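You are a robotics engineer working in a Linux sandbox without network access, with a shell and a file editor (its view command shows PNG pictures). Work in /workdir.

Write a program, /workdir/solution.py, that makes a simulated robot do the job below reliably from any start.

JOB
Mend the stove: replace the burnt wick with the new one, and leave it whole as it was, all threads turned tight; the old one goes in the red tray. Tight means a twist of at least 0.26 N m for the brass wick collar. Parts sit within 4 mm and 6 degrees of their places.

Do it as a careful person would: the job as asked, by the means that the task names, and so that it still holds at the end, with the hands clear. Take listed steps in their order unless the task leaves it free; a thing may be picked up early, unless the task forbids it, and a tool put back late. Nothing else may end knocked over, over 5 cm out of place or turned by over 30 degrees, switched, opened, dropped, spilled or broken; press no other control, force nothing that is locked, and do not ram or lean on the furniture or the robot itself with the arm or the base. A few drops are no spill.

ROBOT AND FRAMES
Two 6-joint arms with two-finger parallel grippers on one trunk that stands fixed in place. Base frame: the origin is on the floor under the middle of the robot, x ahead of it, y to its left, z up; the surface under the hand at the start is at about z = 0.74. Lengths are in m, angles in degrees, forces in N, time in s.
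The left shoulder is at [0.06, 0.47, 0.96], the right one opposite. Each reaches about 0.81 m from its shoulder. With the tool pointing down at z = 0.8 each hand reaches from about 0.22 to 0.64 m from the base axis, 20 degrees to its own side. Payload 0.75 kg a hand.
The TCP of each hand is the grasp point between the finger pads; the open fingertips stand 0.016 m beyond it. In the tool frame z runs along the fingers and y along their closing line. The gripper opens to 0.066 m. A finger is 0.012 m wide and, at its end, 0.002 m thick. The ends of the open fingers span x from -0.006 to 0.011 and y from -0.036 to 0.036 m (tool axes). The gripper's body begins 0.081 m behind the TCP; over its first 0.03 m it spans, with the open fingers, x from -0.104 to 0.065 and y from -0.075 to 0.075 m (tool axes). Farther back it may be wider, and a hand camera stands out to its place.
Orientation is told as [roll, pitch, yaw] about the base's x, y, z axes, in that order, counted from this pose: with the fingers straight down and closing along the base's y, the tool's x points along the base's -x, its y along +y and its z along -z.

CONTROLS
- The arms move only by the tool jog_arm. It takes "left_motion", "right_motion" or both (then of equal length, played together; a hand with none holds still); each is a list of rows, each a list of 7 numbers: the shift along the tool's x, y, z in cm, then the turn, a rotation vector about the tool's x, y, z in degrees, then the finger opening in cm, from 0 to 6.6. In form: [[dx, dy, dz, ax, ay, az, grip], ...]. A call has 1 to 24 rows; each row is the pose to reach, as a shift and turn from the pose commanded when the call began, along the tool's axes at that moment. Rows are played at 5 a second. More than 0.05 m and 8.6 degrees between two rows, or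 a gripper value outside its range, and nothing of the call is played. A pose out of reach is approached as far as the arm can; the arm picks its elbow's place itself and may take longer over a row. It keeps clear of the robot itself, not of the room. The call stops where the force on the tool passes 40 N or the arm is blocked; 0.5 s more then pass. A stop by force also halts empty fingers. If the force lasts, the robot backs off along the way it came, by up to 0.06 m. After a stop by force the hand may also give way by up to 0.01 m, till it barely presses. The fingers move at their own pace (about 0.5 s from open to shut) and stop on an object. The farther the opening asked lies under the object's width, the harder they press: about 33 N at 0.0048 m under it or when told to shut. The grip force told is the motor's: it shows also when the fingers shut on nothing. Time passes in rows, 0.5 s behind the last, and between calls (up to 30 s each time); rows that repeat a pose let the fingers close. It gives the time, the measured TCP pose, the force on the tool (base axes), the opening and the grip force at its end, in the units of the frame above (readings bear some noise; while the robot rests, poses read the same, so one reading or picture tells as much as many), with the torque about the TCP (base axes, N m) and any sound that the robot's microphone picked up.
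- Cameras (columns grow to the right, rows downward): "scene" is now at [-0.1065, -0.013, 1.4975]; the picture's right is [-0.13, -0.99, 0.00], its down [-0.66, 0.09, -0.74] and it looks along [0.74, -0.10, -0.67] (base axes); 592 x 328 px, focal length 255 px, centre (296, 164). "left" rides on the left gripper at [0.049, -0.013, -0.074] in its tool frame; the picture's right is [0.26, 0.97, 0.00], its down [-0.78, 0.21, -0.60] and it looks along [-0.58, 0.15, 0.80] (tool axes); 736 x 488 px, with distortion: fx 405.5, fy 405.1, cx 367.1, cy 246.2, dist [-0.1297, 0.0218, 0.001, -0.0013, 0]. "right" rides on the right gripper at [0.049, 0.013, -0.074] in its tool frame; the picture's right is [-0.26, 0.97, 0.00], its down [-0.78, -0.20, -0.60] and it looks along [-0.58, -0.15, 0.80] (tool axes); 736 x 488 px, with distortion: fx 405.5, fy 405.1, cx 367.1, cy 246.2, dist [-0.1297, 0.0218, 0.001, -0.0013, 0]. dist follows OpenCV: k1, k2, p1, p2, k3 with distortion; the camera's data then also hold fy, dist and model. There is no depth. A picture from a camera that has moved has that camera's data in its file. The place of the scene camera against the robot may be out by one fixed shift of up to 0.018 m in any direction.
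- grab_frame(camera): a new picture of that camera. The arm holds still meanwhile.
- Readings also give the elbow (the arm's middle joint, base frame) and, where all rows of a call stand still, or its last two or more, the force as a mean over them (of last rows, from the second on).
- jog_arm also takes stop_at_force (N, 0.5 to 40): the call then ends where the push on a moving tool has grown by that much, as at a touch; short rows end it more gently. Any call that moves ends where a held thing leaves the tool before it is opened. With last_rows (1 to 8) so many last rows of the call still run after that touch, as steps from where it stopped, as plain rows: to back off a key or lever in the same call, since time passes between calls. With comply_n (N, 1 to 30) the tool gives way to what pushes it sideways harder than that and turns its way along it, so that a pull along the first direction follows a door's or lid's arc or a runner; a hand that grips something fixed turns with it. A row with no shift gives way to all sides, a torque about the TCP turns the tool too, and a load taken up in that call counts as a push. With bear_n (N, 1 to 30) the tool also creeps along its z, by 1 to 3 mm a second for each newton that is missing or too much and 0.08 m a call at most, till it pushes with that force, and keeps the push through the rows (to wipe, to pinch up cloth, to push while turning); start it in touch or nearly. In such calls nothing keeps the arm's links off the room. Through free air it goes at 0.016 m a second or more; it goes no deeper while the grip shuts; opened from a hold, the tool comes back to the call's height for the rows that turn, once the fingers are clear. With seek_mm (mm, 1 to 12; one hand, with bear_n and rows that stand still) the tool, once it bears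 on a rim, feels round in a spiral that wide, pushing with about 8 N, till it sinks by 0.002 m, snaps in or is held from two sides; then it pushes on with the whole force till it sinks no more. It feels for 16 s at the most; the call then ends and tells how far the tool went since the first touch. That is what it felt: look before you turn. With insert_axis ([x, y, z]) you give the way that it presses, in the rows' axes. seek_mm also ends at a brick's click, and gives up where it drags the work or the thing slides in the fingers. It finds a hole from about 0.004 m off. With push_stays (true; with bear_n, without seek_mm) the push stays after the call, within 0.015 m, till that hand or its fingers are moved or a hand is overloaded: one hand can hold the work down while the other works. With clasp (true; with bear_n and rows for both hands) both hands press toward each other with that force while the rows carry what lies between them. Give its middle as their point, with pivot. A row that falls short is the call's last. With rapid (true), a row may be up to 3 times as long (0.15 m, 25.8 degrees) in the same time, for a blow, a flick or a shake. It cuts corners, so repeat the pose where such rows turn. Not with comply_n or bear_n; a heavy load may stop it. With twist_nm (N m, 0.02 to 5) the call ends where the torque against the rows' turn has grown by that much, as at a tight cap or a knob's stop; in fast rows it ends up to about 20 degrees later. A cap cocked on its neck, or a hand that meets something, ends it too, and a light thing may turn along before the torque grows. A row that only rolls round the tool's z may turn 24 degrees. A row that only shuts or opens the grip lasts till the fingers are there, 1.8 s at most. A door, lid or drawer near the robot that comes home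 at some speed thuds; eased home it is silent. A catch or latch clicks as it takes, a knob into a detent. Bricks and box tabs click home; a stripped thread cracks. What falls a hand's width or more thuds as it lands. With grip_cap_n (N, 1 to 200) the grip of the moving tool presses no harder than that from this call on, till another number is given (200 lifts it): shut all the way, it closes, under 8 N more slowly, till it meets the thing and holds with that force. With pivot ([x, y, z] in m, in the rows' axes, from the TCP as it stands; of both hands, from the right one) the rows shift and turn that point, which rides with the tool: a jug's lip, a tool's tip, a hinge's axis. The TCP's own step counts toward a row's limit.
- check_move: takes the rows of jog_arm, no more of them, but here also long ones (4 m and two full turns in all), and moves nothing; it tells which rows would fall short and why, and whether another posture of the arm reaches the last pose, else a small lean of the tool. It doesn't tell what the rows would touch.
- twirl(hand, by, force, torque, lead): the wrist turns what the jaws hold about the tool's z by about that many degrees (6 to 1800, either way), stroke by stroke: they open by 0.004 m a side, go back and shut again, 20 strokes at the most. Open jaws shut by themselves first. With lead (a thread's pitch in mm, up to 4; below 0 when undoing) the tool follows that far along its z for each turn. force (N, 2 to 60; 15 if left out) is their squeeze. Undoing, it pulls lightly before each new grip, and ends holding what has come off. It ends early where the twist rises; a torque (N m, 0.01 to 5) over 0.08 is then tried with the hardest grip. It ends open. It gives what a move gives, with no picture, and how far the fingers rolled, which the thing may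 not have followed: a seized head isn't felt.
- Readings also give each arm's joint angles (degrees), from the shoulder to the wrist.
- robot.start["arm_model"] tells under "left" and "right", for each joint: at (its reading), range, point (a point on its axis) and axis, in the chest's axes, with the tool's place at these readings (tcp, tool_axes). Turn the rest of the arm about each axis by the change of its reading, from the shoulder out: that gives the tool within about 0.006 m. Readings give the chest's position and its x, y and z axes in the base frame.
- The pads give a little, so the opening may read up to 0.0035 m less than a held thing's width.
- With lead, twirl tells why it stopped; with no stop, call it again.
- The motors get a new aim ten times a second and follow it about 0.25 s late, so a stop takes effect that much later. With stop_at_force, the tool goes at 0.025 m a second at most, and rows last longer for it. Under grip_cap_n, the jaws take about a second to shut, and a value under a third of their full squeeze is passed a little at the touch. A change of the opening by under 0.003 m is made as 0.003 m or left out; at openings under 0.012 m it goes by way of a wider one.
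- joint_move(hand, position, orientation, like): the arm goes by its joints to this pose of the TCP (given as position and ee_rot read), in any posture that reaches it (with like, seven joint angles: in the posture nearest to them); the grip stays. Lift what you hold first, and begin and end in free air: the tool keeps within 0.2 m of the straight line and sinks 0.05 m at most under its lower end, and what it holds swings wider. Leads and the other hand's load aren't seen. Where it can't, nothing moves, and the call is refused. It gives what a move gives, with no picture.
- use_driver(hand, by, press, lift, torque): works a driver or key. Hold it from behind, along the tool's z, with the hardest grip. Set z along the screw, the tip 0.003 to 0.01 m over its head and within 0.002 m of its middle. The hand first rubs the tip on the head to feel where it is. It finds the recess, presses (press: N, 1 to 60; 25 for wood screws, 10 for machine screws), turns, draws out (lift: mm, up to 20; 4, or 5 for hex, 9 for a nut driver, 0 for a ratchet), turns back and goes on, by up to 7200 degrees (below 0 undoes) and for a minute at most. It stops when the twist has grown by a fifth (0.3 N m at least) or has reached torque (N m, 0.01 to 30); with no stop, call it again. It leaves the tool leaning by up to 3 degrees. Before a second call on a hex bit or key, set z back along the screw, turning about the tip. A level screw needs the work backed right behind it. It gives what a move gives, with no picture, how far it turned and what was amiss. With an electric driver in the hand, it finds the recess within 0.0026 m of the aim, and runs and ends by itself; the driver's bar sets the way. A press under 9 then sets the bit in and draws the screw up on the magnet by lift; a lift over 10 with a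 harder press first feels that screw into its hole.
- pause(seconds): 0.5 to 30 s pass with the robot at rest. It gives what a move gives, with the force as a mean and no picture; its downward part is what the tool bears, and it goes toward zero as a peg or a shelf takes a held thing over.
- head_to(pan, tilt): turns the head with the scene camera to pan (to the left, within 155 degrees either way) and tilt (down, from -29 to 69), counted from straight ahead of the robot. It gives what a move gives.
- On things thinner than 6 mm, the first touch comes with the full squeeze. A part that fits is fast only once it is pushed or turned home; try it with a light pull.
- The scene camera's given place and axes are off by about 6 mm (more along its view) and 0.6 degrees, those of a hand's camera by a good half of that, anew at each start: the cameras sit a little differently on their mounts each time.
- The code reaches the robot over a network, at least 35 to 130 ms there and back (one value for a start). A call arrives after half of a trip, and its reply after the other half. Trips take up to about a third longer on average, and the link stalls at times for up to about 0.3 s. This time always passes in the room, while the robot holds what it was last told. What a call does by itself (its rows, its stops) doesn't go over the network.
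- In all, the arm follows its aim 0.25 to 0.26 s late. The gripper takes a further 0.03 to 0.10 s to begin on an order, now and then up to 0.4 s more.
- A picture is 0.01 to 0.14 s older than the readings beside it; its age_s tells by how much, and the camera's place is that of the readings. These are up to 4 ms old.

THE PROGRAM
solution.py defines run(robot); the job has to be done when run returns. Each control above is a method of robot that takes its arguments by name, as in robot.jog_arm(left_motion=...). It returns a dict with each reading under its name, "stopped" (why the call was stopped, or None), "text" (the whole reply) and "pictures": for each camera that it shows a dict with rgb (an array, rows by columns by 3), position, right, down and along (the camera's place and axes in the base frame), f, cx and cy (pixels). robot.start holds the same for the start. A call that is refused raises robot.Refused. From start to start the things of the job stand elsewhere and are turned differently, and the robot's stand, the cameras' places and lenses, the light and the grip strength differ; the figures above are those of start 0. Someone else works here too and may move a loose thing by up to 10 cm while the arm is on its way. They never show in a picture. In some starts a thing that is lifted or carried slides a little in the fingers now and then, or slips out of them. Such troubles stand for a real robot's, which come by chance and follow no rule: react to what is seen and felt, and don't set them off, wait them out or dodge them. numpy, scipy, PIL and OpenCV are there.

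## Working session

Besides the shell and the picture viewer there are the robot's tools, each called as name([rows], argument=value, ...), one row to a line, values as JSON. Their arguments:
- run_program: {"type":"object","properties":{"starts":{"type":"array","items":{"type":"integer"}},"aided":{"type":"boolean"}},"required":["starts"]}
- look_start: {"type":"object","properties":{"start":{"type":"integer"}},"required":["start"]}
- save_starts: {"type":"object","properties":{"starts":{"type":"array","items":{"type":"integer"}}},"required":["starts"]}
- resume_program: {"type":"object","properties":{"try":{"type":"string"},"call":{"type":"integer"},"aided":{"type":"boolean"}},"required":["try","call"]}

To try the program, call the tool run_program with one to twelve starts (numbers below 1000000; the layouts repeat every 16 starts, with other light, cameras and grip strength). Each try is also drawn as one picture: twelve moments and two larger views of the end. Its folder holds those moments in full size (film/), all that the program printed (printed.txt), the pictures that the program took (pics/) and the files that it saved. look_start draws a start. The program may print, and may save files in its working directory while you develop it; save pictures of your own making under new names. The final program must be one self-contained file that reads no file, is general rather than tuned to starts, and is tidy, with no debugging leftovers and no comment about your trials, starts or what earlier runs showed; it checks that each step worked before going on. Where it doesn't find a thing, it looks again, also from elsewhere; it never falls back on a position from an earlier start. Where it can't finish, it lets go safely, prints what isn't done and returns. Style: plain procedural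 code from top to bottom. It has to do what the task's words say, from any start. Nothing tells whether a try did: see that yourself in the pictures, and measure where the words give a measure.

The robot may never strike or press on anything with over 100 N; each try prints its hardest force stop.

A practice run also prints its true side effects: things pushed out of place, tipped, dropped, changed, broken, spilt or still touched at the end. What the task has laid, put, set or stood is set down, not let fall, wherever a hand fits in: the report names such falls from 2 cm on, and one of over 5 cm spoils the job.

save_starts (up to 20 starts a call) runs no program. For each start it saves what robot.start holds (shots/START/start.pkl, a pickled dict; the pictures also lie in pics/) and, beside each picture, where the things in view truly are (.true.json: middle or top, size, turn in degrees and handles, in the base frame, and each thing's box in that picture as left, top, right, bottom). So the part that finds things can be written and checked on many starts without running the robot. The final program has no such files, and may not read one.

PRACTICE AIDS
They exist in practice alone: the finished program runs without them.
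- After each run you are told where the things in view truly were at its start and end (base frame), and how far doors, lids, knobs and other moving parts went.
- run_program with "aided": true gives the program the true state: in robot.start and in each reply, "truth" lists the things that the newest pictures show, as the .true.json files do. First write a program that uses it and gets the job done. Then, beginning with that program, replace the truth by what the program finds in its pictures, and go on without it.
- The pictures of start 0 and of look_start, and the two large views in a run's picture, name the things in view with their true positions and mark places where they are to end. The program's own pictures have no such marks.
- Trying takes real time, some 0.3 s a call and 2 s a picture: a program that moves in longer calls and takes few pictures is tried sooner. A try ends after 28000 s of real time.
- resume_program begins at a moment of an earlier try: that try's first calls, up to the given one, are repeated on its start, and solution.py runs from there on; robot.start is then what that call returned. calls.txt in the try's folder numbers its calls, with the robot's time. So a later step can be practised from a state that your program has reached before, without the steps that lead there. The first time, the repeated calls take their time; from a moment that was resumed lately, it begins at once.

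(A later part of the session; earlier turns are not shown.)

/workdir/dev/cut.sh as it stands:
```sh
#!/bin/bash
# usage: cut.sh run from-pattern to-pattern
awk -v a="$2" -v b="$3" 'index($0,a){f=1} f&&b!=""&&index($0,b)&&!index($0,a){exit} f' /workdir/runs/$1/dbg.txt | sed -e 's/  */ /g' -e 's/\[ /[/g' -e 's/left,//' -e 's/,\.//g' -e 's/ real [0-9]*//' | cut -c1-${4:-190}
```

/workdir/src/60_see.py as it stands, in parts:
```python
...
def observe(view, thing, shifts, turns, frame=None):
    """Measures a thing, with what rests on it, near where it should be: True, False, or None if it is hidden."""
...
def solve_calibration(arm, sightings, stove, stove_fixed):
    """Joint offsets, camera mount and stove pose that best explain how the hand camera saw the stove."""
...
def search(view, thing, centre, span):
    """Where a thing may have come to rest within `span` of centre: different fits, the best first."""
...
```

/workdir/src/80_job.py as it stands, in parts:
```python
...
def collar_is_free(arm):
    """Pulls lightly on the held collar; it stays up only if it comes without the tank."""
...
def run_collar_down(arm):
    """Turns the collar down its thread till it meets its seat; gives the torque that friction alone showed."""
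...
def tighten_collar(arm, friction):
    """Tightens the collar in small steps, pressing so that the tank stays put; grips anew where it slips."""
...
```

```bash
cd /workdir && export OMP_NUM_THREADS=1 OPENBLAS_NUM_THREADS=1; cat > dev/t54.py <<'E'
import pickle,sys,glob,re
for run in sys.argv[1:]:
    L=open(f'/workdir/runs/{run}/dbg.txt').read().split('\n')
    out=[]
    for i,l in enumerate(L):
        if 'collar_is_free(left) [' in l:
            blk=[]
            for m in L[i+1:i+9]:
                blk.append(m)
                if 'collar_is_free' in m: break
            err=re.search(r'err=\[(.*?)\].*F=\[(.*?)\]',blk[0]);n=[re.search(r'look (\d+)',m) for m in blk];n=[int(x.group(1)) for x in n if x]
            t=''
            if n:
                d=pickle.load(open(f'/workdir/runs/{run}/v/{n[0]:03d}.pkl','rb'))['truth'];t=[(k[-6:],x['centre'][2]) for k,x in d.items() if 'collar' in k or 'tank' in k]
            h=[m.split('->')[1] for m in blk if 'collar_height' in m]
            print(run,'errz',err and err.group(1).split()[-1],'Fz',err and err.group(2).split()[-1],t,h,blk[-1].split('->')[-1][:30])
    print('   heights',[l.split('->')[1].strip() for l in L if 'collar_height' in l])
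E
python dev/t54.py $(ls runs | grep ^023_)
```

```text
023_start10 errz -3.5 Fz -1.0 [('collar', 0.848), ('e tank', 0.799)] [' 16.61']  True
   heights ['0.07', '0.6', '2.02', '3.24', '3.93', '16.61', '6.57', '4.19', '2.3', '0.51', '-0.83']
023_start11 errz -4.5 Fz -1.5 [('collar', 0.847), ('e tank', 0.799)] [' 15.41']  True
   heights ['-2.19', '-0.24', '1.8', '3.41', '4.0', '15.41', '6.1', '4.05', '2.63', '0.88', '-1.63']
023_start12 errz -8.6 Fz -2.6 [('collar', 0.842), ('e tank', 0.799)] [' 8.69']  False
023_start12 errz None Fz None [('collar', 0.835), ('e tank', 0.799)] []   calls 1 p=[500.2 243.4 969.1
   heights ['-0.22', '0.01', '1.46', '3.05', '3.74', '8.69', '3.62']
023_start13 errz -4.2 Fz -1.8 [('collar', 0.847), ('e tank', 0.799)] [' 15.67']  True
   heights ['-0.32', '-0.24', '1.75', '3.31', '3.84', '15.67', '5.6', '3.73', '1.73', '0.3', '-1.7']
023_start14 errz -3.1 Fz -1.9 [('collar', 0.848), ('e tank', 0.799)] [' 16.58']  True
   heights ['-1.16', '0.55', '1.29', '2.88', '3.61', '16.58', '5.4', '3.79', '1.95', '0.04', '-0.41']
023_start15 errz -2.9 Fz -1.4 [('collar', 0.85), ('e tank', 0.799)] [' 18.45']  True
   heights ['-0.04', '1.72', '1.96', '3.11', '3.65', '18.45', '6.36', '4.67', '2.8', '0.89', '-1.34']
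023_start4 errz -5.9 Fz -2.2 [('collar', 0.845), ('e tank', 0.799)] [' 13.93']  True
   heights ['-0.27', '-0.42', '1.84', '3.19', '3.7', '13.93', '3.79', '2.09', '0.27', '-1.56', '-2.08']
023_start5 errz -3.9 Fz -1.4 [('collar', 0.847), ('e tank', 0.799)] [' 15.61']  True
   heights ['-0.13', '1.78', '3.56', '3.15', '3.86', '15.61', '5.54', '3.45', '1.59', '-0.25', '-1.42']
023_start6 errz -3.3 Fz -1.3 [('collar', 0.849), ('e tank', 0.799)] [' 16.89']  True
   heights ['-0.27', '-0.02', '1.66', '3.32', '3.85', '16.89', '6.05', '4.19', '2.63', '0.39', '-1.55']
   heights []
023_start8 errz -0.6 Fz -1.0 [('collar', 0.851), ('e tank', 0.799)] [' 19.41']  True
   heights ['-1.73', '-0.03', '1.84', '3.44', '3.88', '19.41', '5.27', '3.64', '1.61', '-0.04', '-1.44']
023_start9 errz -2.8 Fz -1.8 [('collar', 0.85), ('e tank', 0.799)] [' 17.43']  True
   heights ['-0.27', '-0.33', '1.69', '3.3', '3.87', '17.43', '5.57', '3.88', '1.95', '-0.05', '-1.77']
```

```bash
cd /workdir && f() { sed -e 's/  */ /g' -e 's/\[ /[/g' -e 's/left,//' -e 's/,\.//g' -e 's/ real [0-9]*//' | cut -c1-200; }; echo == 15; grep -B9 -A12 '!!' runs/023_start15/dbg.txt | f;  echo == 5; grep -m1 -B6 -A16 '!!' runs/023_start5/dbg.txt | f
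```

```text
== 15
 observe(.,chimney) -> True sh 0.88 n 145 moved [-0.1 0. 0.1] [-0. 0.1 -0. ] at [599.3 248.9 796.9] tilt 0.5 yaw -89.4 truth d=[-0. -2. 0.] tilt 0 yaw -90.0
 come_in(.) [call 55 t 125]
 move(.) -> calls 1 p=[563.2 260.5 939.4] err=[-1.5 0.4 -2.3] 0.6deg F=[-4.5, 1.5, -1.1] Tz=-0.01 gap=30.0 q6=-89.9
 settle(0.002) -> calls 1 p=[564.4 260.1 939.6] err=[-0.3 -0. -2. ] 0.2deg F=[-1.3, 0.7, -1.8] Tz=0.04 gap=30.0 q6=-89.7
 move(.) -> calls 1 p=[566.2 259.9 909.8] err=[1.3 -0.1 0.2] 0.5deg F=[1.4, -0.6, -1.0] Tz=0.03 gap=30.0 q6=-89.7
 settle(0.0012) -> calls 1 p=[565.3 259.8 908.9] err=[0.4 -0.1 -0.7] 0.0deg F=[6.3, -2.9, 3.4] Tz=0.02 gap=30.2 q6=-89.8
 set_fingers(0.0,200.0) -> calls 1 p=[564.9 259.9 909.3] err=[-0.1 -0.1 -0.3] 0.1deg F=[-1.6, 0.1, 0.1] Tz=-0.07 gap=4.5 q6=-89.7
 lift_off(left) [call 60 t 136]
 # 61 jog_arm stopped: stopped in row 16 (left hand): the held thing left the tool; the commanded pose is now the measured one {}
 !! move(.,{'step': 0.007}) the chimney slipped out of the fingers
 find(chimney) [call 62 t 141]
 inspect(chimney,0.16,0.32) [call 62 t 141]
 travel(.) -> calls 1 p=[455. 273.1 1124.2] err=[-0.7 0.7 -0.4] 0.3deg F=[1.6, -0.9, 0.8] Tz=0.05 gap=65.9 q6=3.6
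 look 15 left call 64
 search(.,chimney,0.16) -> ['sh 0.92 li 0.86 n 171 [578. 253. 800.] tilt 9 yaw 2', 'sh 0.54 li 0.83 n 85 [624. 251. 823.] tilt 45 yaw -163', 'sh 0.42 li 0.81 n 57 [614. 238. 808.] tilt 37 yaw 178']
 travel(.) -> calls 1 p=[516. 349.1 987. ] err=[0. -1.3 -1.3] 0.2deg F=[2.0, -0.7, -0.7] Tz=0.01 gap=65.9 q6=-58.3
 look 16 left call 66
 look_again(chimney) -> ['sh 0.77 first 0.92 n 265 [570. 256. 853.] tilt 9', 'truth d=[0. -1. -1.] tilt 9 yaw -90.0']
 note_found(chimney) -> fallen True on None truth d=[0. -1. -0.] tilt 9 yaw -90.0
 inspect(chimney,0.16,0.32) -> True
 plan_pick(chimney,table) -> left top lean 0 world lean 9 q [24. 27. 82. -1. 61. -89.] cpu 34
 pick_up(chimney,hold) [call 66 t 162]
== 5
 set_fingers(0.0,20.0) -> calls 1 p=[326.5 310.3 817.1] err=[-0.4 -0.1 -1.3] 0.5deg F=[-0.2, 0.5, -0.1] Tz=0.0 gap=57.4 q6=0.1
 lift_off(left) [call 330 t 682]
 move(.,{'step': 0.007}) -> calls 1 p=[324.7 311.3 834.9] err=[-2.1 0.9 -3.6] 0.8deg F=[-1.5, -0.2, -0.9] Tz=0.01 gap=57.4 q6=0.6
 settle(0.004) -> calls 0 p=[324.7 311.3 834.9] err=[-2.1 0.9 -3.6] 0.8deg F=[-1.5, -0.2, -0.9] Tz=0.01 gap=57.4 q6=0.6
 set_down(tank) [call 331 t 685]
 # 332 jog_arm stopped: stopped in row 8 (left hand): the held thing left the tool; the commanded pose is now the measured one {}
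 !! travel(.) the burner cone slipped out of the fingers
 find(burner cone) [call 333 t 689]
 inspect(burner cone,0.16,0.32) [call 333 t 689]
 travel(.) -> calls 1 p=[286.5 324.2 1017. ] err=[1.5 -0.5 -1.5] 0.1deg F=[0.7, -0.6, 0.3] Tz=0.01 gap=65.6 q6=9.9
 look 54 left call 335
 search(.,burner cone,0.16) -> ['sh 0.55 li 0.69 n 40 [373. 276. 740.] tilt 1 yaw -0', 'sh 0.41 li 0.69 n 17 [589. 215. 940.] tilt 72 yaw 114']
 travel(.) -> calls 1 p=[330.7 373.9 917.5] err=[0.1 -1.1 -1. ] 0.2deg F=[0.8, -0.2, 0.0] Tz=-0.04 gap=65.6 q6=-59.8
 look 55 left call 337
 look_again(burner cone) -> ['sh 0.79 first 0.55 n 74 [375. 275. 780.] tilt 2', 'truth d=[2. 4. 0.] tilt 0 yaw -124.0']
 note_found(burner cone) -> fallen False on None truth d=[4. 2. -1.] tilt 0 yaw -124.0
 inspect(burner cone,0.16,0.32) -> True
 plan_pick(burner cone,tank) -> left top lean 15 world lean 17 q [31. 14. 125. 2. 29. -1.] cpu 54
 pick_up(burner cone,hold) [call 337 t 704]
 travel(.) -> calls 1 p=[366.9 281.8 855.5] err=[0.2 0.4 -1. ] 0.1deg F=[-0.3, 0.0, -0.9] Tz=-0.04 gap=65.6 q6=-0.9
 look 56 left call 339
 observe(.,burner cone) -> True sh 0.77 n 105 moved [-1. 2.6 1.6] [1. 0.9 -0. ] at [373.5 277.1 740. ] tilt 0.7 yaw -90.0 truth d=[3. 5. 0.] tilt 0 yaw -124.0
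 come_in(.) [call 339 t 708]
```

```bash
cd /workdir && cat > dev/t55.py <<'E'
import sys,re
for run in sys.argv[1:]:
    L=open(f'/workdir/runs/{run}/dbg.txt').read().split('\n')
    tab=[l for l in L if 'solve_calibration(left' in l][-1];tab=float(re.search(r'stove \[(.*?)\]',tab).group(1).split()[2])
    out=[]
    for l in L:
        if 'observe(.,wick collar,0.002' in l:
            z=float(re.search(r' at \[(.*?)\]',l).group(1).split()[2]);out.append(round(z-tab-64,1))
        if 'run_collar_down(' in l or 'tighten_collar(' in l: out.append('|')
    print(run,tab,*out)
E
python dev/t55.py $(ls runs | grep ^023_); grep -A45 'tighten_collar' runs/023_start6/dbg.txt | sed -e 's/  */ /g' | grep -E 'roll|press' | cut -c1-150
```

```text
023_start10 740.4 0.4 0.7 2.3 4.3 5.8 6.7 | 6.3 6.5 5.0 3.2 1.4 | 0.6 0.6
023_start11 739.7 0.4 0.5 2.3 4.3 6.0 6.7 | 6.5 6.4 6.6 5.2 3.3 1.5 | 0.5 0.6 0.4 0.3
023_start12 740.5 0.1 0.3 2.1 3.8 5.8 6.4 6.4
023_start13 740.0 -0.5 0.0 2.1 3.6 5.5 6.4 | 5.6 6.4 4.4 2.9 0.9 | 0.1 -0.3
023_start14 740.2 0.1 0.1 2.1 3.6 5.3 6.2 | 6.2 6.3 4.6 2.9 0.8 | -0.2 0.1 -0.2
023_start15 740.4 0.4 0.4 2.6 4.1 5.8 6.6 | 6.7 6.7 5.0 3.4 1.2 | 0.6 0.6 0.8 0.7 0.6 0.9 0.7
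023_start4 740.7 -0.1 -0.3 2.0 3.6 5.3 6.4 | 5.6 6.2 4.6 2.4 1.0 | 0.0 -0.2
023_start5 739.3 -0.1 0.4 2.3 4.2 6.1 6.5 | 6.1 6.7 5.2 3.2 1.6 | 0.5 0.1
023_start6 739.3 0.3 0.5 2.3 4.2 5.9 6.6 | 6.3 6.7 4.9 3.4 1.8 | 0.2 0.2
023_start7 740.2
023_start8 739.8 -0.6 -0.4 1.4 3.5 5.0 5.7 | 5.3 5.7 4.4 2.9 0.6 | -0.3 -0.6
023_start9 739.5 0.0 0.2 2.4 3.9 5.8 6.4 | 6.3 6.3 4.5 2.9 0.9 | 0.3 -0.2 -0.1
 press(left,0.0) -> calls 1 p=[547.4 199.8 844.7] err=[ 0.1 -0. -0.2] 0.2deg F=[4.2, -1.8, 3.4] Tz=-0.26 gap=46.4 q6=-32.1
 roll(left,52.2877) -> calls 1 p=[546.4 200.1 844.2] err=[-1. 0.3 -0.6] 0.6deg F=[-4.6, 3.1, -0.4] Tz=-0.04 gap=64.2 q6=20.4
 press(left,12.0) -> calls 1 p=[546.5 200.9 846.2] err=[0.8 0.5 0.7] 0.2deg F=[2.7, -0.8, 10.9] Tz=-0.01 gap=47.1 q6=20.1
 roll(left,-2.0) -> calls 1 p=[546.6 200.9 845.8] err=[0.9 0.5 0.4] 0.7deg F=[-1.0, 0.6, 8.7] Tz=0.17 gap=46.7 q6=18.7
 roll(left,-2.0) -> calls 1 p=[546.3 201.3 845.1] err=[ 0.7 0.9 -0.3] 0.8deg F=[2.8, -1.7, 10.1] Tz=0.2 gap=46.4 q6=16.8
 roll(left,-2.0) -> calls 1 p=[546.6 201.2 844.8] err=[ 1. 0.8 -0.7] 1.0deg F=[4.2, -2.0, 10.1] Tz=0.34 gap=46.4 q6=15.0
 roll(left,-2.0) -> calls 1 p=[546.6 200.9 844.8] err=[ 1. 0.5 -0.7] 1.0deg F=[3.8, -2.2, 9.2] Tz=0.33 gap=46.4 q6=13.1
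 roll(left,-2.0) -> calls 1 p=[546.7 200.8 844.7] err=[ 1.1 0.4 -0.8] 1.2deg F=[2.2, -1.5, 8.1] Tz=0.43 gap=46.4 q6=11.3
 roll(left,-2.0) -> calls 1 p=[546.6 200.9 844.5] err=[ 0.9 0.5 -1. ] 1.3deg F=[0.5, -1.1, 7.7] Tz=0.52 gap=46.4 q6=9.4
 roll(left,-2.0) -> calls 1 p=[546.7 201. 844.5] err=[ 1. 0.6 -1. ] 1.5deg F=[1.9, -1.4, 7.9] Tz=0.52 gap=46.4 q6=7.5
 roll(left,2.0) -> calls 1 p=[546.7 201. 844.5] err=[ 1. 0.6 -1. ] 0.6deg F=[1.0, -0.1, 8.0] Tz=-0.21 gap=46.4 q6=7.5
 press(left,0.0) -> calls 1 p=[546.6 200.7 844.7] err=[-0. -0.3 0.2] 0.0deg F=[-2.8, 1.4, 0.5] Tz=-0.34 gap=46.4 q6=7.6
```

```bash
cd /workdir && cat > dev/t56.py <<'E'
import sys,re,glob,collections
D=collections.defaultdict(list)
for f in sum([glob.glob(f'/workdir/runs/{r}*/dbg.txt') for r in sys.argv[1:]],[]):
    for l in open(f):
        m=re.search(r'observe\(\.,([a-z ]+?)[,)].*-> (True|False) sh ([\d.]+)',l)
        if m:
            t=re.search(r'truth d=\[(.*?)\]',l);d=[float(x) for x in t.group(1).split()] if t else [0,0,0]
            if m.group(1)=='tank': d=[d[0]-11.5,d[1],d[2]+27.5]
            D[m.group(1),max(abs(x) for x in d)<9].append(float(m.group(3)))
for k,v in sorted(D.items()): v.sort();print(k,len(v),v[:8],'...',v[-3:])
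E
python dev/t56.py 023 019 021_start0 020; grep -n -B8 -A6 "did not close" runs/023_start15/dbg.txt | sed 's/  */ /g' | cut -c1-190
```

```text
('burner cone', True) 80 [0.56, 0.58, 0.58, 0.58, 0.58, 0.59, 0.6, 0.6] ... [0.82, 0.82, 0.83]
('burnt wick', False) 1 [0.03] ... [0.03]
('burnt wick', True) 63 [0.7, 0.72, 0.74, 0.74, 0.74, 0.75, 0.75, 0.75] ... [0.92, 0.92, 0.94]
('chimney', False) 1 [0.05] ... [0.05]
('chimney', True) 79 [0.81, 0.81, 0.81, 0.83, 0.83, 0.83, 0.84, 0.84] ... [0.91, 0.91, 0.91]
('flame spreader', True) 74 [0.77, 0.79, 0.79, 0.79, 0.79, 0.8, 0.81, 0.82] ... [0.95, 0.95, 0.95]
('new wick', True) 34 [0.68, 0.68, 0.7, 0.7, 0.71, 0.71, 0.73, 0.73] ... [0.85, 0.86, 0.86]
('pan rest', False) 1 [0.05] ... [0.05]
('pan rest', True) 91 [0.3, 0.38, 0.38, 0.38, 0.39, 0.39, 0.4, 0.41] ... [0.89, 0.9, 0.91]
('red tray', True) 51 [0.32, 0.42, 0.43, 0.44, 0.44, 0.46, 0.47, 0.48] ... [0.98, 0.98, 0.98]
('tank', True) 750 [0.29, 0.3, 0.32, 0.32, 0.32, 0.32, 0.33, 0.33] ... [0.89, 0.9, 0.91]
('top plate', False) 3 [0.56, 0.56, 0.57] ... [0.56, 0.56, 0.57]
('top plate', True) 78 [0.54, 0.55, 0.56, 0.56, 0.58, 0.58, 0.59, 0.59] ... [0.85, 0.86, 0.86]
('wick collar', True) 302 [0.68, 0.71, 0.71, 0.72, 0.72, 0.72, 0.73, 0.73] ... [0.89, 0.9, 0.9]
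```

```bash
cd /workdir && bash dev/cut.sh 023_start15 'tighten_collar' 'bring(flame' 150 | grep -v -E 'observe|look|settle|let_go' | head -90; grep -h "observe(.,top plate.*sh 0.5[67]" runs/019*/dbg.txt runs/020*/dbg.txt| grep -v "d=\[-\?[0-9]\. *-\?[0-9]\. *-\?[0-9]\.\]" | sed 's/  */ /g' | cut -c1-220 | head -5
```

```text
tighten_collar(0.13) [call 304 t 656]
 grip_collar(20.0) [call 304 t 656]
 press(0.0) -> calls 1 p=[596.4 249.4 845.9] err=[0.1 0.1 -0. ] 0.1deg F=[-3.6, 2.0, -0.3] Tz=-0.18 gap=46.5 q6=10.4
 set_fingers(6.4) -> calls 1 p=[596.8 249.3 846.3] err=[0.4 0.1 0.4] 0.4deg F=[-6.1, 2.7, -0.2] Tz=-0.06 gap=64.5 q6=10.8
 roll(9.6242) -> calls 1 p=[597.1 249.3 846.5] err=[0.7 0. 0.6] 0.2deg F=[1.1, 0.4, 0.6] Tz=-0.06 gap=64.5 q6=20.0
 move(.) -> calls 1 p=[596.5 249.8 845.8] err=[0.1 0.6 -1.2] 0.6deg F=[-5.0, 2.4, -0.7] Tz=-0.01 gap=64.5 q6=20.6
 set_fingers(0.0,200.0) -> calls 1 p=[591.3 249.1 840.6] err=[-5.1 -0.2 -6.4] 1.1deg F=[-4.7, 2.8, 0.0] Tz=0.03 gap=54.9 q6=20.2
 set_fingers(6.4) -> calls 1 p=[592.6 249.3 842.3] err=[-3.8 0.1 -4.7] 0.9deg F=[-1.2, 1.8, -1.6] Tz=0.03 gap=63.8 q6=20.2
 move(.) -> calls 1 p=[595.4 247.9 890.1] err=[-1. -1.3 1.1] 0.1deg F=[2.0, -0.4, 0.4] Tz=0.0 gap=63.8 q6=20.2
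 move(.) -> calls 1 p=[595.5 247.7 929.2] err=[0.2 -0.2 -2.9] 0.1deg F=[8.3, -3.5, 2.0] Tz=-0.01 gap=63.8 q6=20.1
 travel(.) -> calls 1 p=[596. 248.5 889.9] err=[-0.5 -0.7 0.9] 0.4deg F=[2.4, -0.7, -1.0] Tz=0.04 gap=63.8 q6=-0.4
 come_in(.) [call 319 t 681]
 move(.) -> calls 1 p=[597.3 248.4 882.1] err=[-1.5 -0.2 3.1] 0.1deg F=[-3.8, 1.5, -0.8] Tz=-0.02 gap=63.8 q6=-0.4
 move(.) -> calls 1 p=[599. 248.5 848.4] err=[0.3 -0.1 1.5] 0.3deg F=[-4.0, 1.4, 0.2] Tz=-0.02 gap=63.8 q6=-0.6
 roll(20.3499) -> calls 1 p=[599.5 248. 847.2] err=[0.8 -0.6 0.2] 0.5deg F=[3.0, -0.9, 0.3] Tz=-0.06 gap=63.8 q6=19.6
 move(.) -> calls 1 p=[598.7 248.8 845.5] err=[0.8 -0.1 -1.7] 0.2deg F=[5.4, -1.7, -1.0] Tz=0.01 gap=63.8 q6=20.1
 set_fingers(0.0,200.0) -> calls 1 p=[597.4 249.1 848. ] err=[-0.5 0.1 0.8] 0.2deg F=[-2.4, 0.7, -0.2] Tz=0.0 gap=47.0 q6=19.8
 press(12.0) -> calls 1 p=[597.5 249.1 847.8] err=[-0.4 0.1 0.7] 0.3deg F=[-5.0, 2.6, 2.1] Tz=-0.01 gap=47.0 q6=19.8
 roll(-2.0) -> calls 1 p=[597.9 249. 847.7] err=[-0. 0. 0.5] 0.6deg F=[2.0, -1.9, 5.4] Tz=0.21 gap=47.0 q6=18.5
 roll(-2.0) -> calls 1 p=[597.8 249.1 847.6] err=[-0.1 0.2 0.4] 0.9deg F=[0.8, -0.2, 4.8] Tz=0.32 gap=47.0 q6=16.8
 roll(-2.0) -> calls 1 p=[597.7 248.9 847.5] err=[-0.2 0. 0.4] 1.1deg F=[0.2, -1.2, 5.6] Tz=0.4 gap=47.0 q6=15.1
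 roll(-2.0) -> calls 1 p=[597.9 249.2 847.6] err=[-0.1 0.2 0.4] 1.1deg F=[0.3, -0.7, 4.9] Tz=0.44 gap=47.0 q6=13.0
 roll(-2.0) -> calls 1 p=[597.8 249.2 847.3] err=[-0.1 0.3 0.1] 1.0deg F=[2.8, -1.3, 6.2] Tz=0.39 gap=47.0 q6=10.9
 roll(-2.0) -> calls 1 p=[597.6 249.5 847. ] err=[-0.3 0.6 -0.1] 0.5deg F=[0.1, -0.1, 5.4] Tz=0.18 gap=46.8 q6=8.3
 roll(2.0) -> calls 1 p=[597.6 249.5 847.1] err=[-0.3 0.6 -0.1] 1.3deg F=[5.1, -1.7, 8.7] Tz=-0.42 gap=46.8 q6=8.7
 grip_collar(55.0) [call 338 t 710]
 press(0.0) -> calls 1 p=[597.6 249.4 847.1] err=[-0. -0. 0.1] 0.1deg F=[4.3, -1.5, 3.2] Tz=-0.21 gap=46.8 q6=8.8
 set_fingers(6.4) -> calls 1 p=[596.6 250. 845.1] err=[-1. 0.5 -1.9] 0.4deg F=[-5.7, 1.6, -0.1] Tz=-0.04 gap=63.8 q6=9.1
 roll(46.282) -> calls 1 p=[597.6 249.6 845.4] err=[-0.1 0. -1.7] 0.2deg F=[-0.9, 0.7, 0.7] Tz=-0.04 gap=63.8 q6=55.2
 move(.) -> calls 1 p=[598.9 249.3 845.7] err=[0.8 0.7 -1.4] 0.7deg F=[3.2, -0.8, -0.5] Tz=-0.03 gap=63.8 q6=55.7
 set_fingers(0.0,200.0) -> calls 1 p=[598. 248.5 846.2] err=[-0.1 -0.1 -0.9] 0.0deg F=[1.3, -0.7, -0.6] Tz=-0.03 gap=47.0 q6=55.1
 press(12.0) -> calls 1 p=[598. 248.5 846. ] err=[-0.1 -0.1 -1.1] 0.0deg F=[-1.0, 1.4, 8.3] Tz=-0.04 gap=47.0 q6=55.1
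 roll(-2.0) -> calls 1 p=[597.9 248.4 845.9] err=[-0.2 -0.2 -1.2] 0.6deg F=[4.1, -1.7, 11.1] Tz=0.12 gap=46.8 q6=53.6
 roll(-2.0) -> calls 1 p=[597.4 248.3 845.4] err=[-0.7 -0.3 -1.7] 0.6deg F=[2.0, -1.2, 9.9] Tz=0.16 gap=46.6 q6=51.5
 roll(-2.0) -> calls 1 p=[597.4 248.3 844.9] err=[-0.7 -0.3 -2.2] 1.0deg F=[-5.2, 2.7, 7.0] Tz=0.26 gap=46.5 q6=50.0
 roll(-2.0) -> calls 1 p=[597.5 248.2 844.5] err=[-0.5 -0.3 -2.6] 1.1deg F=[-3.6, 2.0, 5.8] Tz=0.33 gap=46.3 q6=48.1
 roll(-2.0) -> calls 1 p=[597.3 248.5 844.4] err=[-0.8 -0.1 -2.7] 1.0deg F=[-4.9, 2.4, 7.9] Tz=0.36 gap=46.3 q6=45.9
 roll(-2.0) -> calls 1 p=[597.2 248.2 843.9] err=[-0.9 -0.3 -3.2] 1.2deg F=[-2.4, -0.7, 7.9] Tz=0.46 gap=46.3 q6=44.2
 roll(-2.0) -> calls 1 p=[597.1 248.5 843.7] err=[-1. -0.1 -3.4] 1.4deg F=[-3.3, 1.5, 7.0] Tz=0.47 gap=46.3 q6=42.3
 roll(-2.0) -> calls 1 p=[597. 248.2 843.5] err=[-1.1 -0.4 -3.6] 1.3deg F=[-3.5, 0.3, 6.8] Tz=0.52 gap=46.5 q6=40.3
 roll(-2.0) -> calls 1 p=[596.5 248.3 843.3] err=[-1.6 -0.2 -3.8] 1.4deg F=[-3.9, 0.6, 6.8] Tz=0.44 gap=46.6 q6=38.3
 roll(-2.0) -> calls 1 p=[596.5 248.2 843. ] err=[-1.6 -0.3 -4.1] 1.2deg F=[2.5, -1.1, 9.8] Tz=0.48 gap=46.8 q6=36.0
 roll(-2.0) -> calls 1 p=[595.5 248.3 842.4] err=[-2.6 -0.3 -4.7] 1.0deg F=[-5.0, 1.8, 6.9] Tz=0.22 gap=46.5 q6=33.6
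 roll(2.0) -> calls 1 p=[595.2 248.2 842.5] err=[-2.9 -0.4 -4.6] 1.1deg F=[-4.3, 1.9, 8.6] Tz=-0.26 gap=46.5 q6=34.4
 grip_collar(5.0) [call 359 t 738]
 press(0.0) -> calls 1 p=[595.3 247.9 842.6] err=[0.1 -0.2 0.1] 0.0deg F=[3.8, -1.6, 5.3] Tz=-0.1 gap=46.3 q6=34.5
 set_fingers(6.4) -> calls 1 p=[596.8 247.3 842.2] err=[1.6 -0.9 -0.3] 0.6deg F=[2.6, -1.1, -0.7] Tz=-0.01 gap=64.4 q6=34.8
 roll(-29.4346) -> calls 1 p=[596.8 247.5 842.8] err=[1.6 -0.7 0.4] 1.1deg F=[3.1, -1.8, 1.2] Tz=0.06 gap=64.4 q6=6.0
 move(.) -> calls 1 p=[597.4 248.5 843.4] err=[-0.1 -0.4 -3.6] 0.7deg F=[3.7, -1.8, -0.9] Tz=0.03 gap=64.4 q6=5.8
 set_fingers(0.0,200.0) -> calls 1 p=[597.3 249.6 846.9] err=[-0.2 0.6 -0. ] 0.1deg F=[1.3, -0.3, 0.2] Tz=0.01 gap=46.8 q6=5.0
 press(12.0) -> calls 1 p=[597.6 249.5 846.7] err=[0.1 0.6 -0.3] 0.1deg F=[2.4, -0.2, 9.0] Tz=-0.02 gap=46.8 q6=5.0
 roll(-2.0) -> calls 1 p=[597.4 249.8 845.8] err=[-0.1 0.9 -1.2] 0.5deg F=[5.0, -3.5, 9.7] Tz=0.16 gap=46.5 q6=3.4
 roll(-2.0) -> calls 1 p=[597.4 249.6 845.6] err=[-0.1 0.7 -1.4] 0.8deg F=[3.7, -1.9, 8.3] Tz=0.32 gap=46.3 q6=1.7
 roll(-2.0) -> calls 1 p=[597.3 249.6 845.7] err=[-0.2 0.7 -1.3] 1.2deg F=[-4.3, 0.0, 6.4] Tz=0.38 gap=46.3 q6=0.1
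 roll(-2.0) -> calls 1 p=[597.3 249.7 845.2] err=[-0.2 0.8 -1.8] 1.0deg F=[4.0, -2.2, 7.4] Tz=0.43 gap=46.3 q6=-2.1
 roll(-2.0) -> calls 1 p=[596.9 249.8 844.8] err=[-0.6 0.9 -2.2] 0.9deg F=[4.6, -2.0, 6.2] Tz=0.44 gap=46.3 q6=-4.1
 roll(-2.0) -> calls 1 p=[596. 250.4 844.9] err=[-1.5 1.5 -2.1] 1.0deg F=[-5.7, 0.9, 4.5] Tz=0.47 gap=46.5 q6=-6.0
 roll(-2.0) -> calls 1 p=[595.6 250.8 844.7] err=[-1.9 1.9 -2.3] 1.0deg F=[-3.3, 0.7, 4.1] Tz=0.43 gap=46.5 q6=-8.2
 roll(-2.0) -> calls 1 p=[595.1 251.4 844.5] err=[-2.4 2.5 -2.5] 0.9deg F=[-2.7, 1.0, 7.2] Tz=0.16 gap=46.2 q6=-10.4
 roll(2.0) -> calls 1 p=[595. 251.3 844.4] err=[-2.5 2.4 -2.5] 1.4deg F=[-2.1, 2.4, 8.4] Tz=-0.32 gap=46.2 q6=-10.3
 grip_collar(40.0) [call 378 t 763]
 press(0.0) -> calls 1 p=[595. 251.3 844.5] err=[-0. -0. 0.1] 0.3deg F=[5.5, -1.8, 4.7] Tz=-0.15 gap=46.2 q6=-10.0
 set_fingers(6.4) -> calls 1 p=[595.7 251.1 844.5] err=[0.7 -0.2 0. ] 0.7deg F=[-0.9, 1.4, -0.7] Tz=0.01 gap=64.3 q6=-9.7
 roll(50.3044) -> calls 1 p=[595.7 251.3 843.6] err=[0.6 -0.1 -0.8] 0.4deg F=[1.2, 0.0, 1.2] Tz=-0.08 gap=64.3 q6=40.3
 move(.) -> calls 1 p=[597.5 249.7 845.2] err=[-0.5 0.8 -2.1] 0.6deg F=[-5.6, 2.3, 0.1] Tz=-0.01 gap=64.3 q6=40.5
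 set_fingers(0.0,200.0) -> calls 1 p=[597.2 248.3 847. ] err=[-0.8 -0.6 -0.3] 0.3deg F=[-5.4, 0.8, 0.0] Tz=0.05 gap=46.5 q6=40.3
 press(12.0) -> calls 1 p=[597.6 248.4 846.7] err=[-0.4 -0.5 -0.5] 0.2deg F=[-1.1, 0.3, 8.8] Tz=-0.01 gap=46.5 q6=40.2
 roll(-2.0) -> calls 1 p=[597.6 248.4 846.6] err=[-0.4 -0.5 -0.7] 1.4deg F=[-1.0, 0.1, 11.1] Tz=0.55 gap=46.5 q6=39.5
 roll(-2.0) -> calls 1 p=[597.2 248.4 846.2] err=[-0.8 -0.5 -1.1] 1.4deg F=[-5.5, 3.4, 7.3] Tz=0.52 gap=46.6 q6=37.5
 roll(2.0) -> calls 1 p=[597.2 248.4 846.2] err=[-0.8 -0.5 -1.1] 0.7deg F=[-4.3, 1.1, 9.2] Tz=-0.17 gap=46.6 q6=37.5
 press(0.0) -> calls 1 p=[597.3 248.3 846.6] err=[0.2 -0.1 0.4] 0.2deg F=[4.9, -0.7, 6.7] Tz=-0.12 gap=46.6 q6=37.6
 set_fingers(6.4) -> calls 1 p=[598.6 248.7 846.2] err=[1.4 0.3 -0. ] 0.7deg F=[2.1, 0.3, 0.3] Tz=-0.05 gap=63.6 q6=38.1
 move(.) -> calls 1 p=[599. 248.7 881.7] err=[0.5 0.1 -6.5] 0.6deg F=[5.9, -2.7, 0.3] Tz=0.02 gap=63.6 q6=38.5
 collar_height() -> -1.34
 observe(.,top plate,.,.) -> True sh 0.57 n 99 moved [ 0.2 -0.3 -0. ] [0.2 0. 0. ] at [621.6 681.7 741.8] tilt 0.2 yaw -41.5 truth d=[10. 1. 2.] tilt 0 yaw -40.0
```

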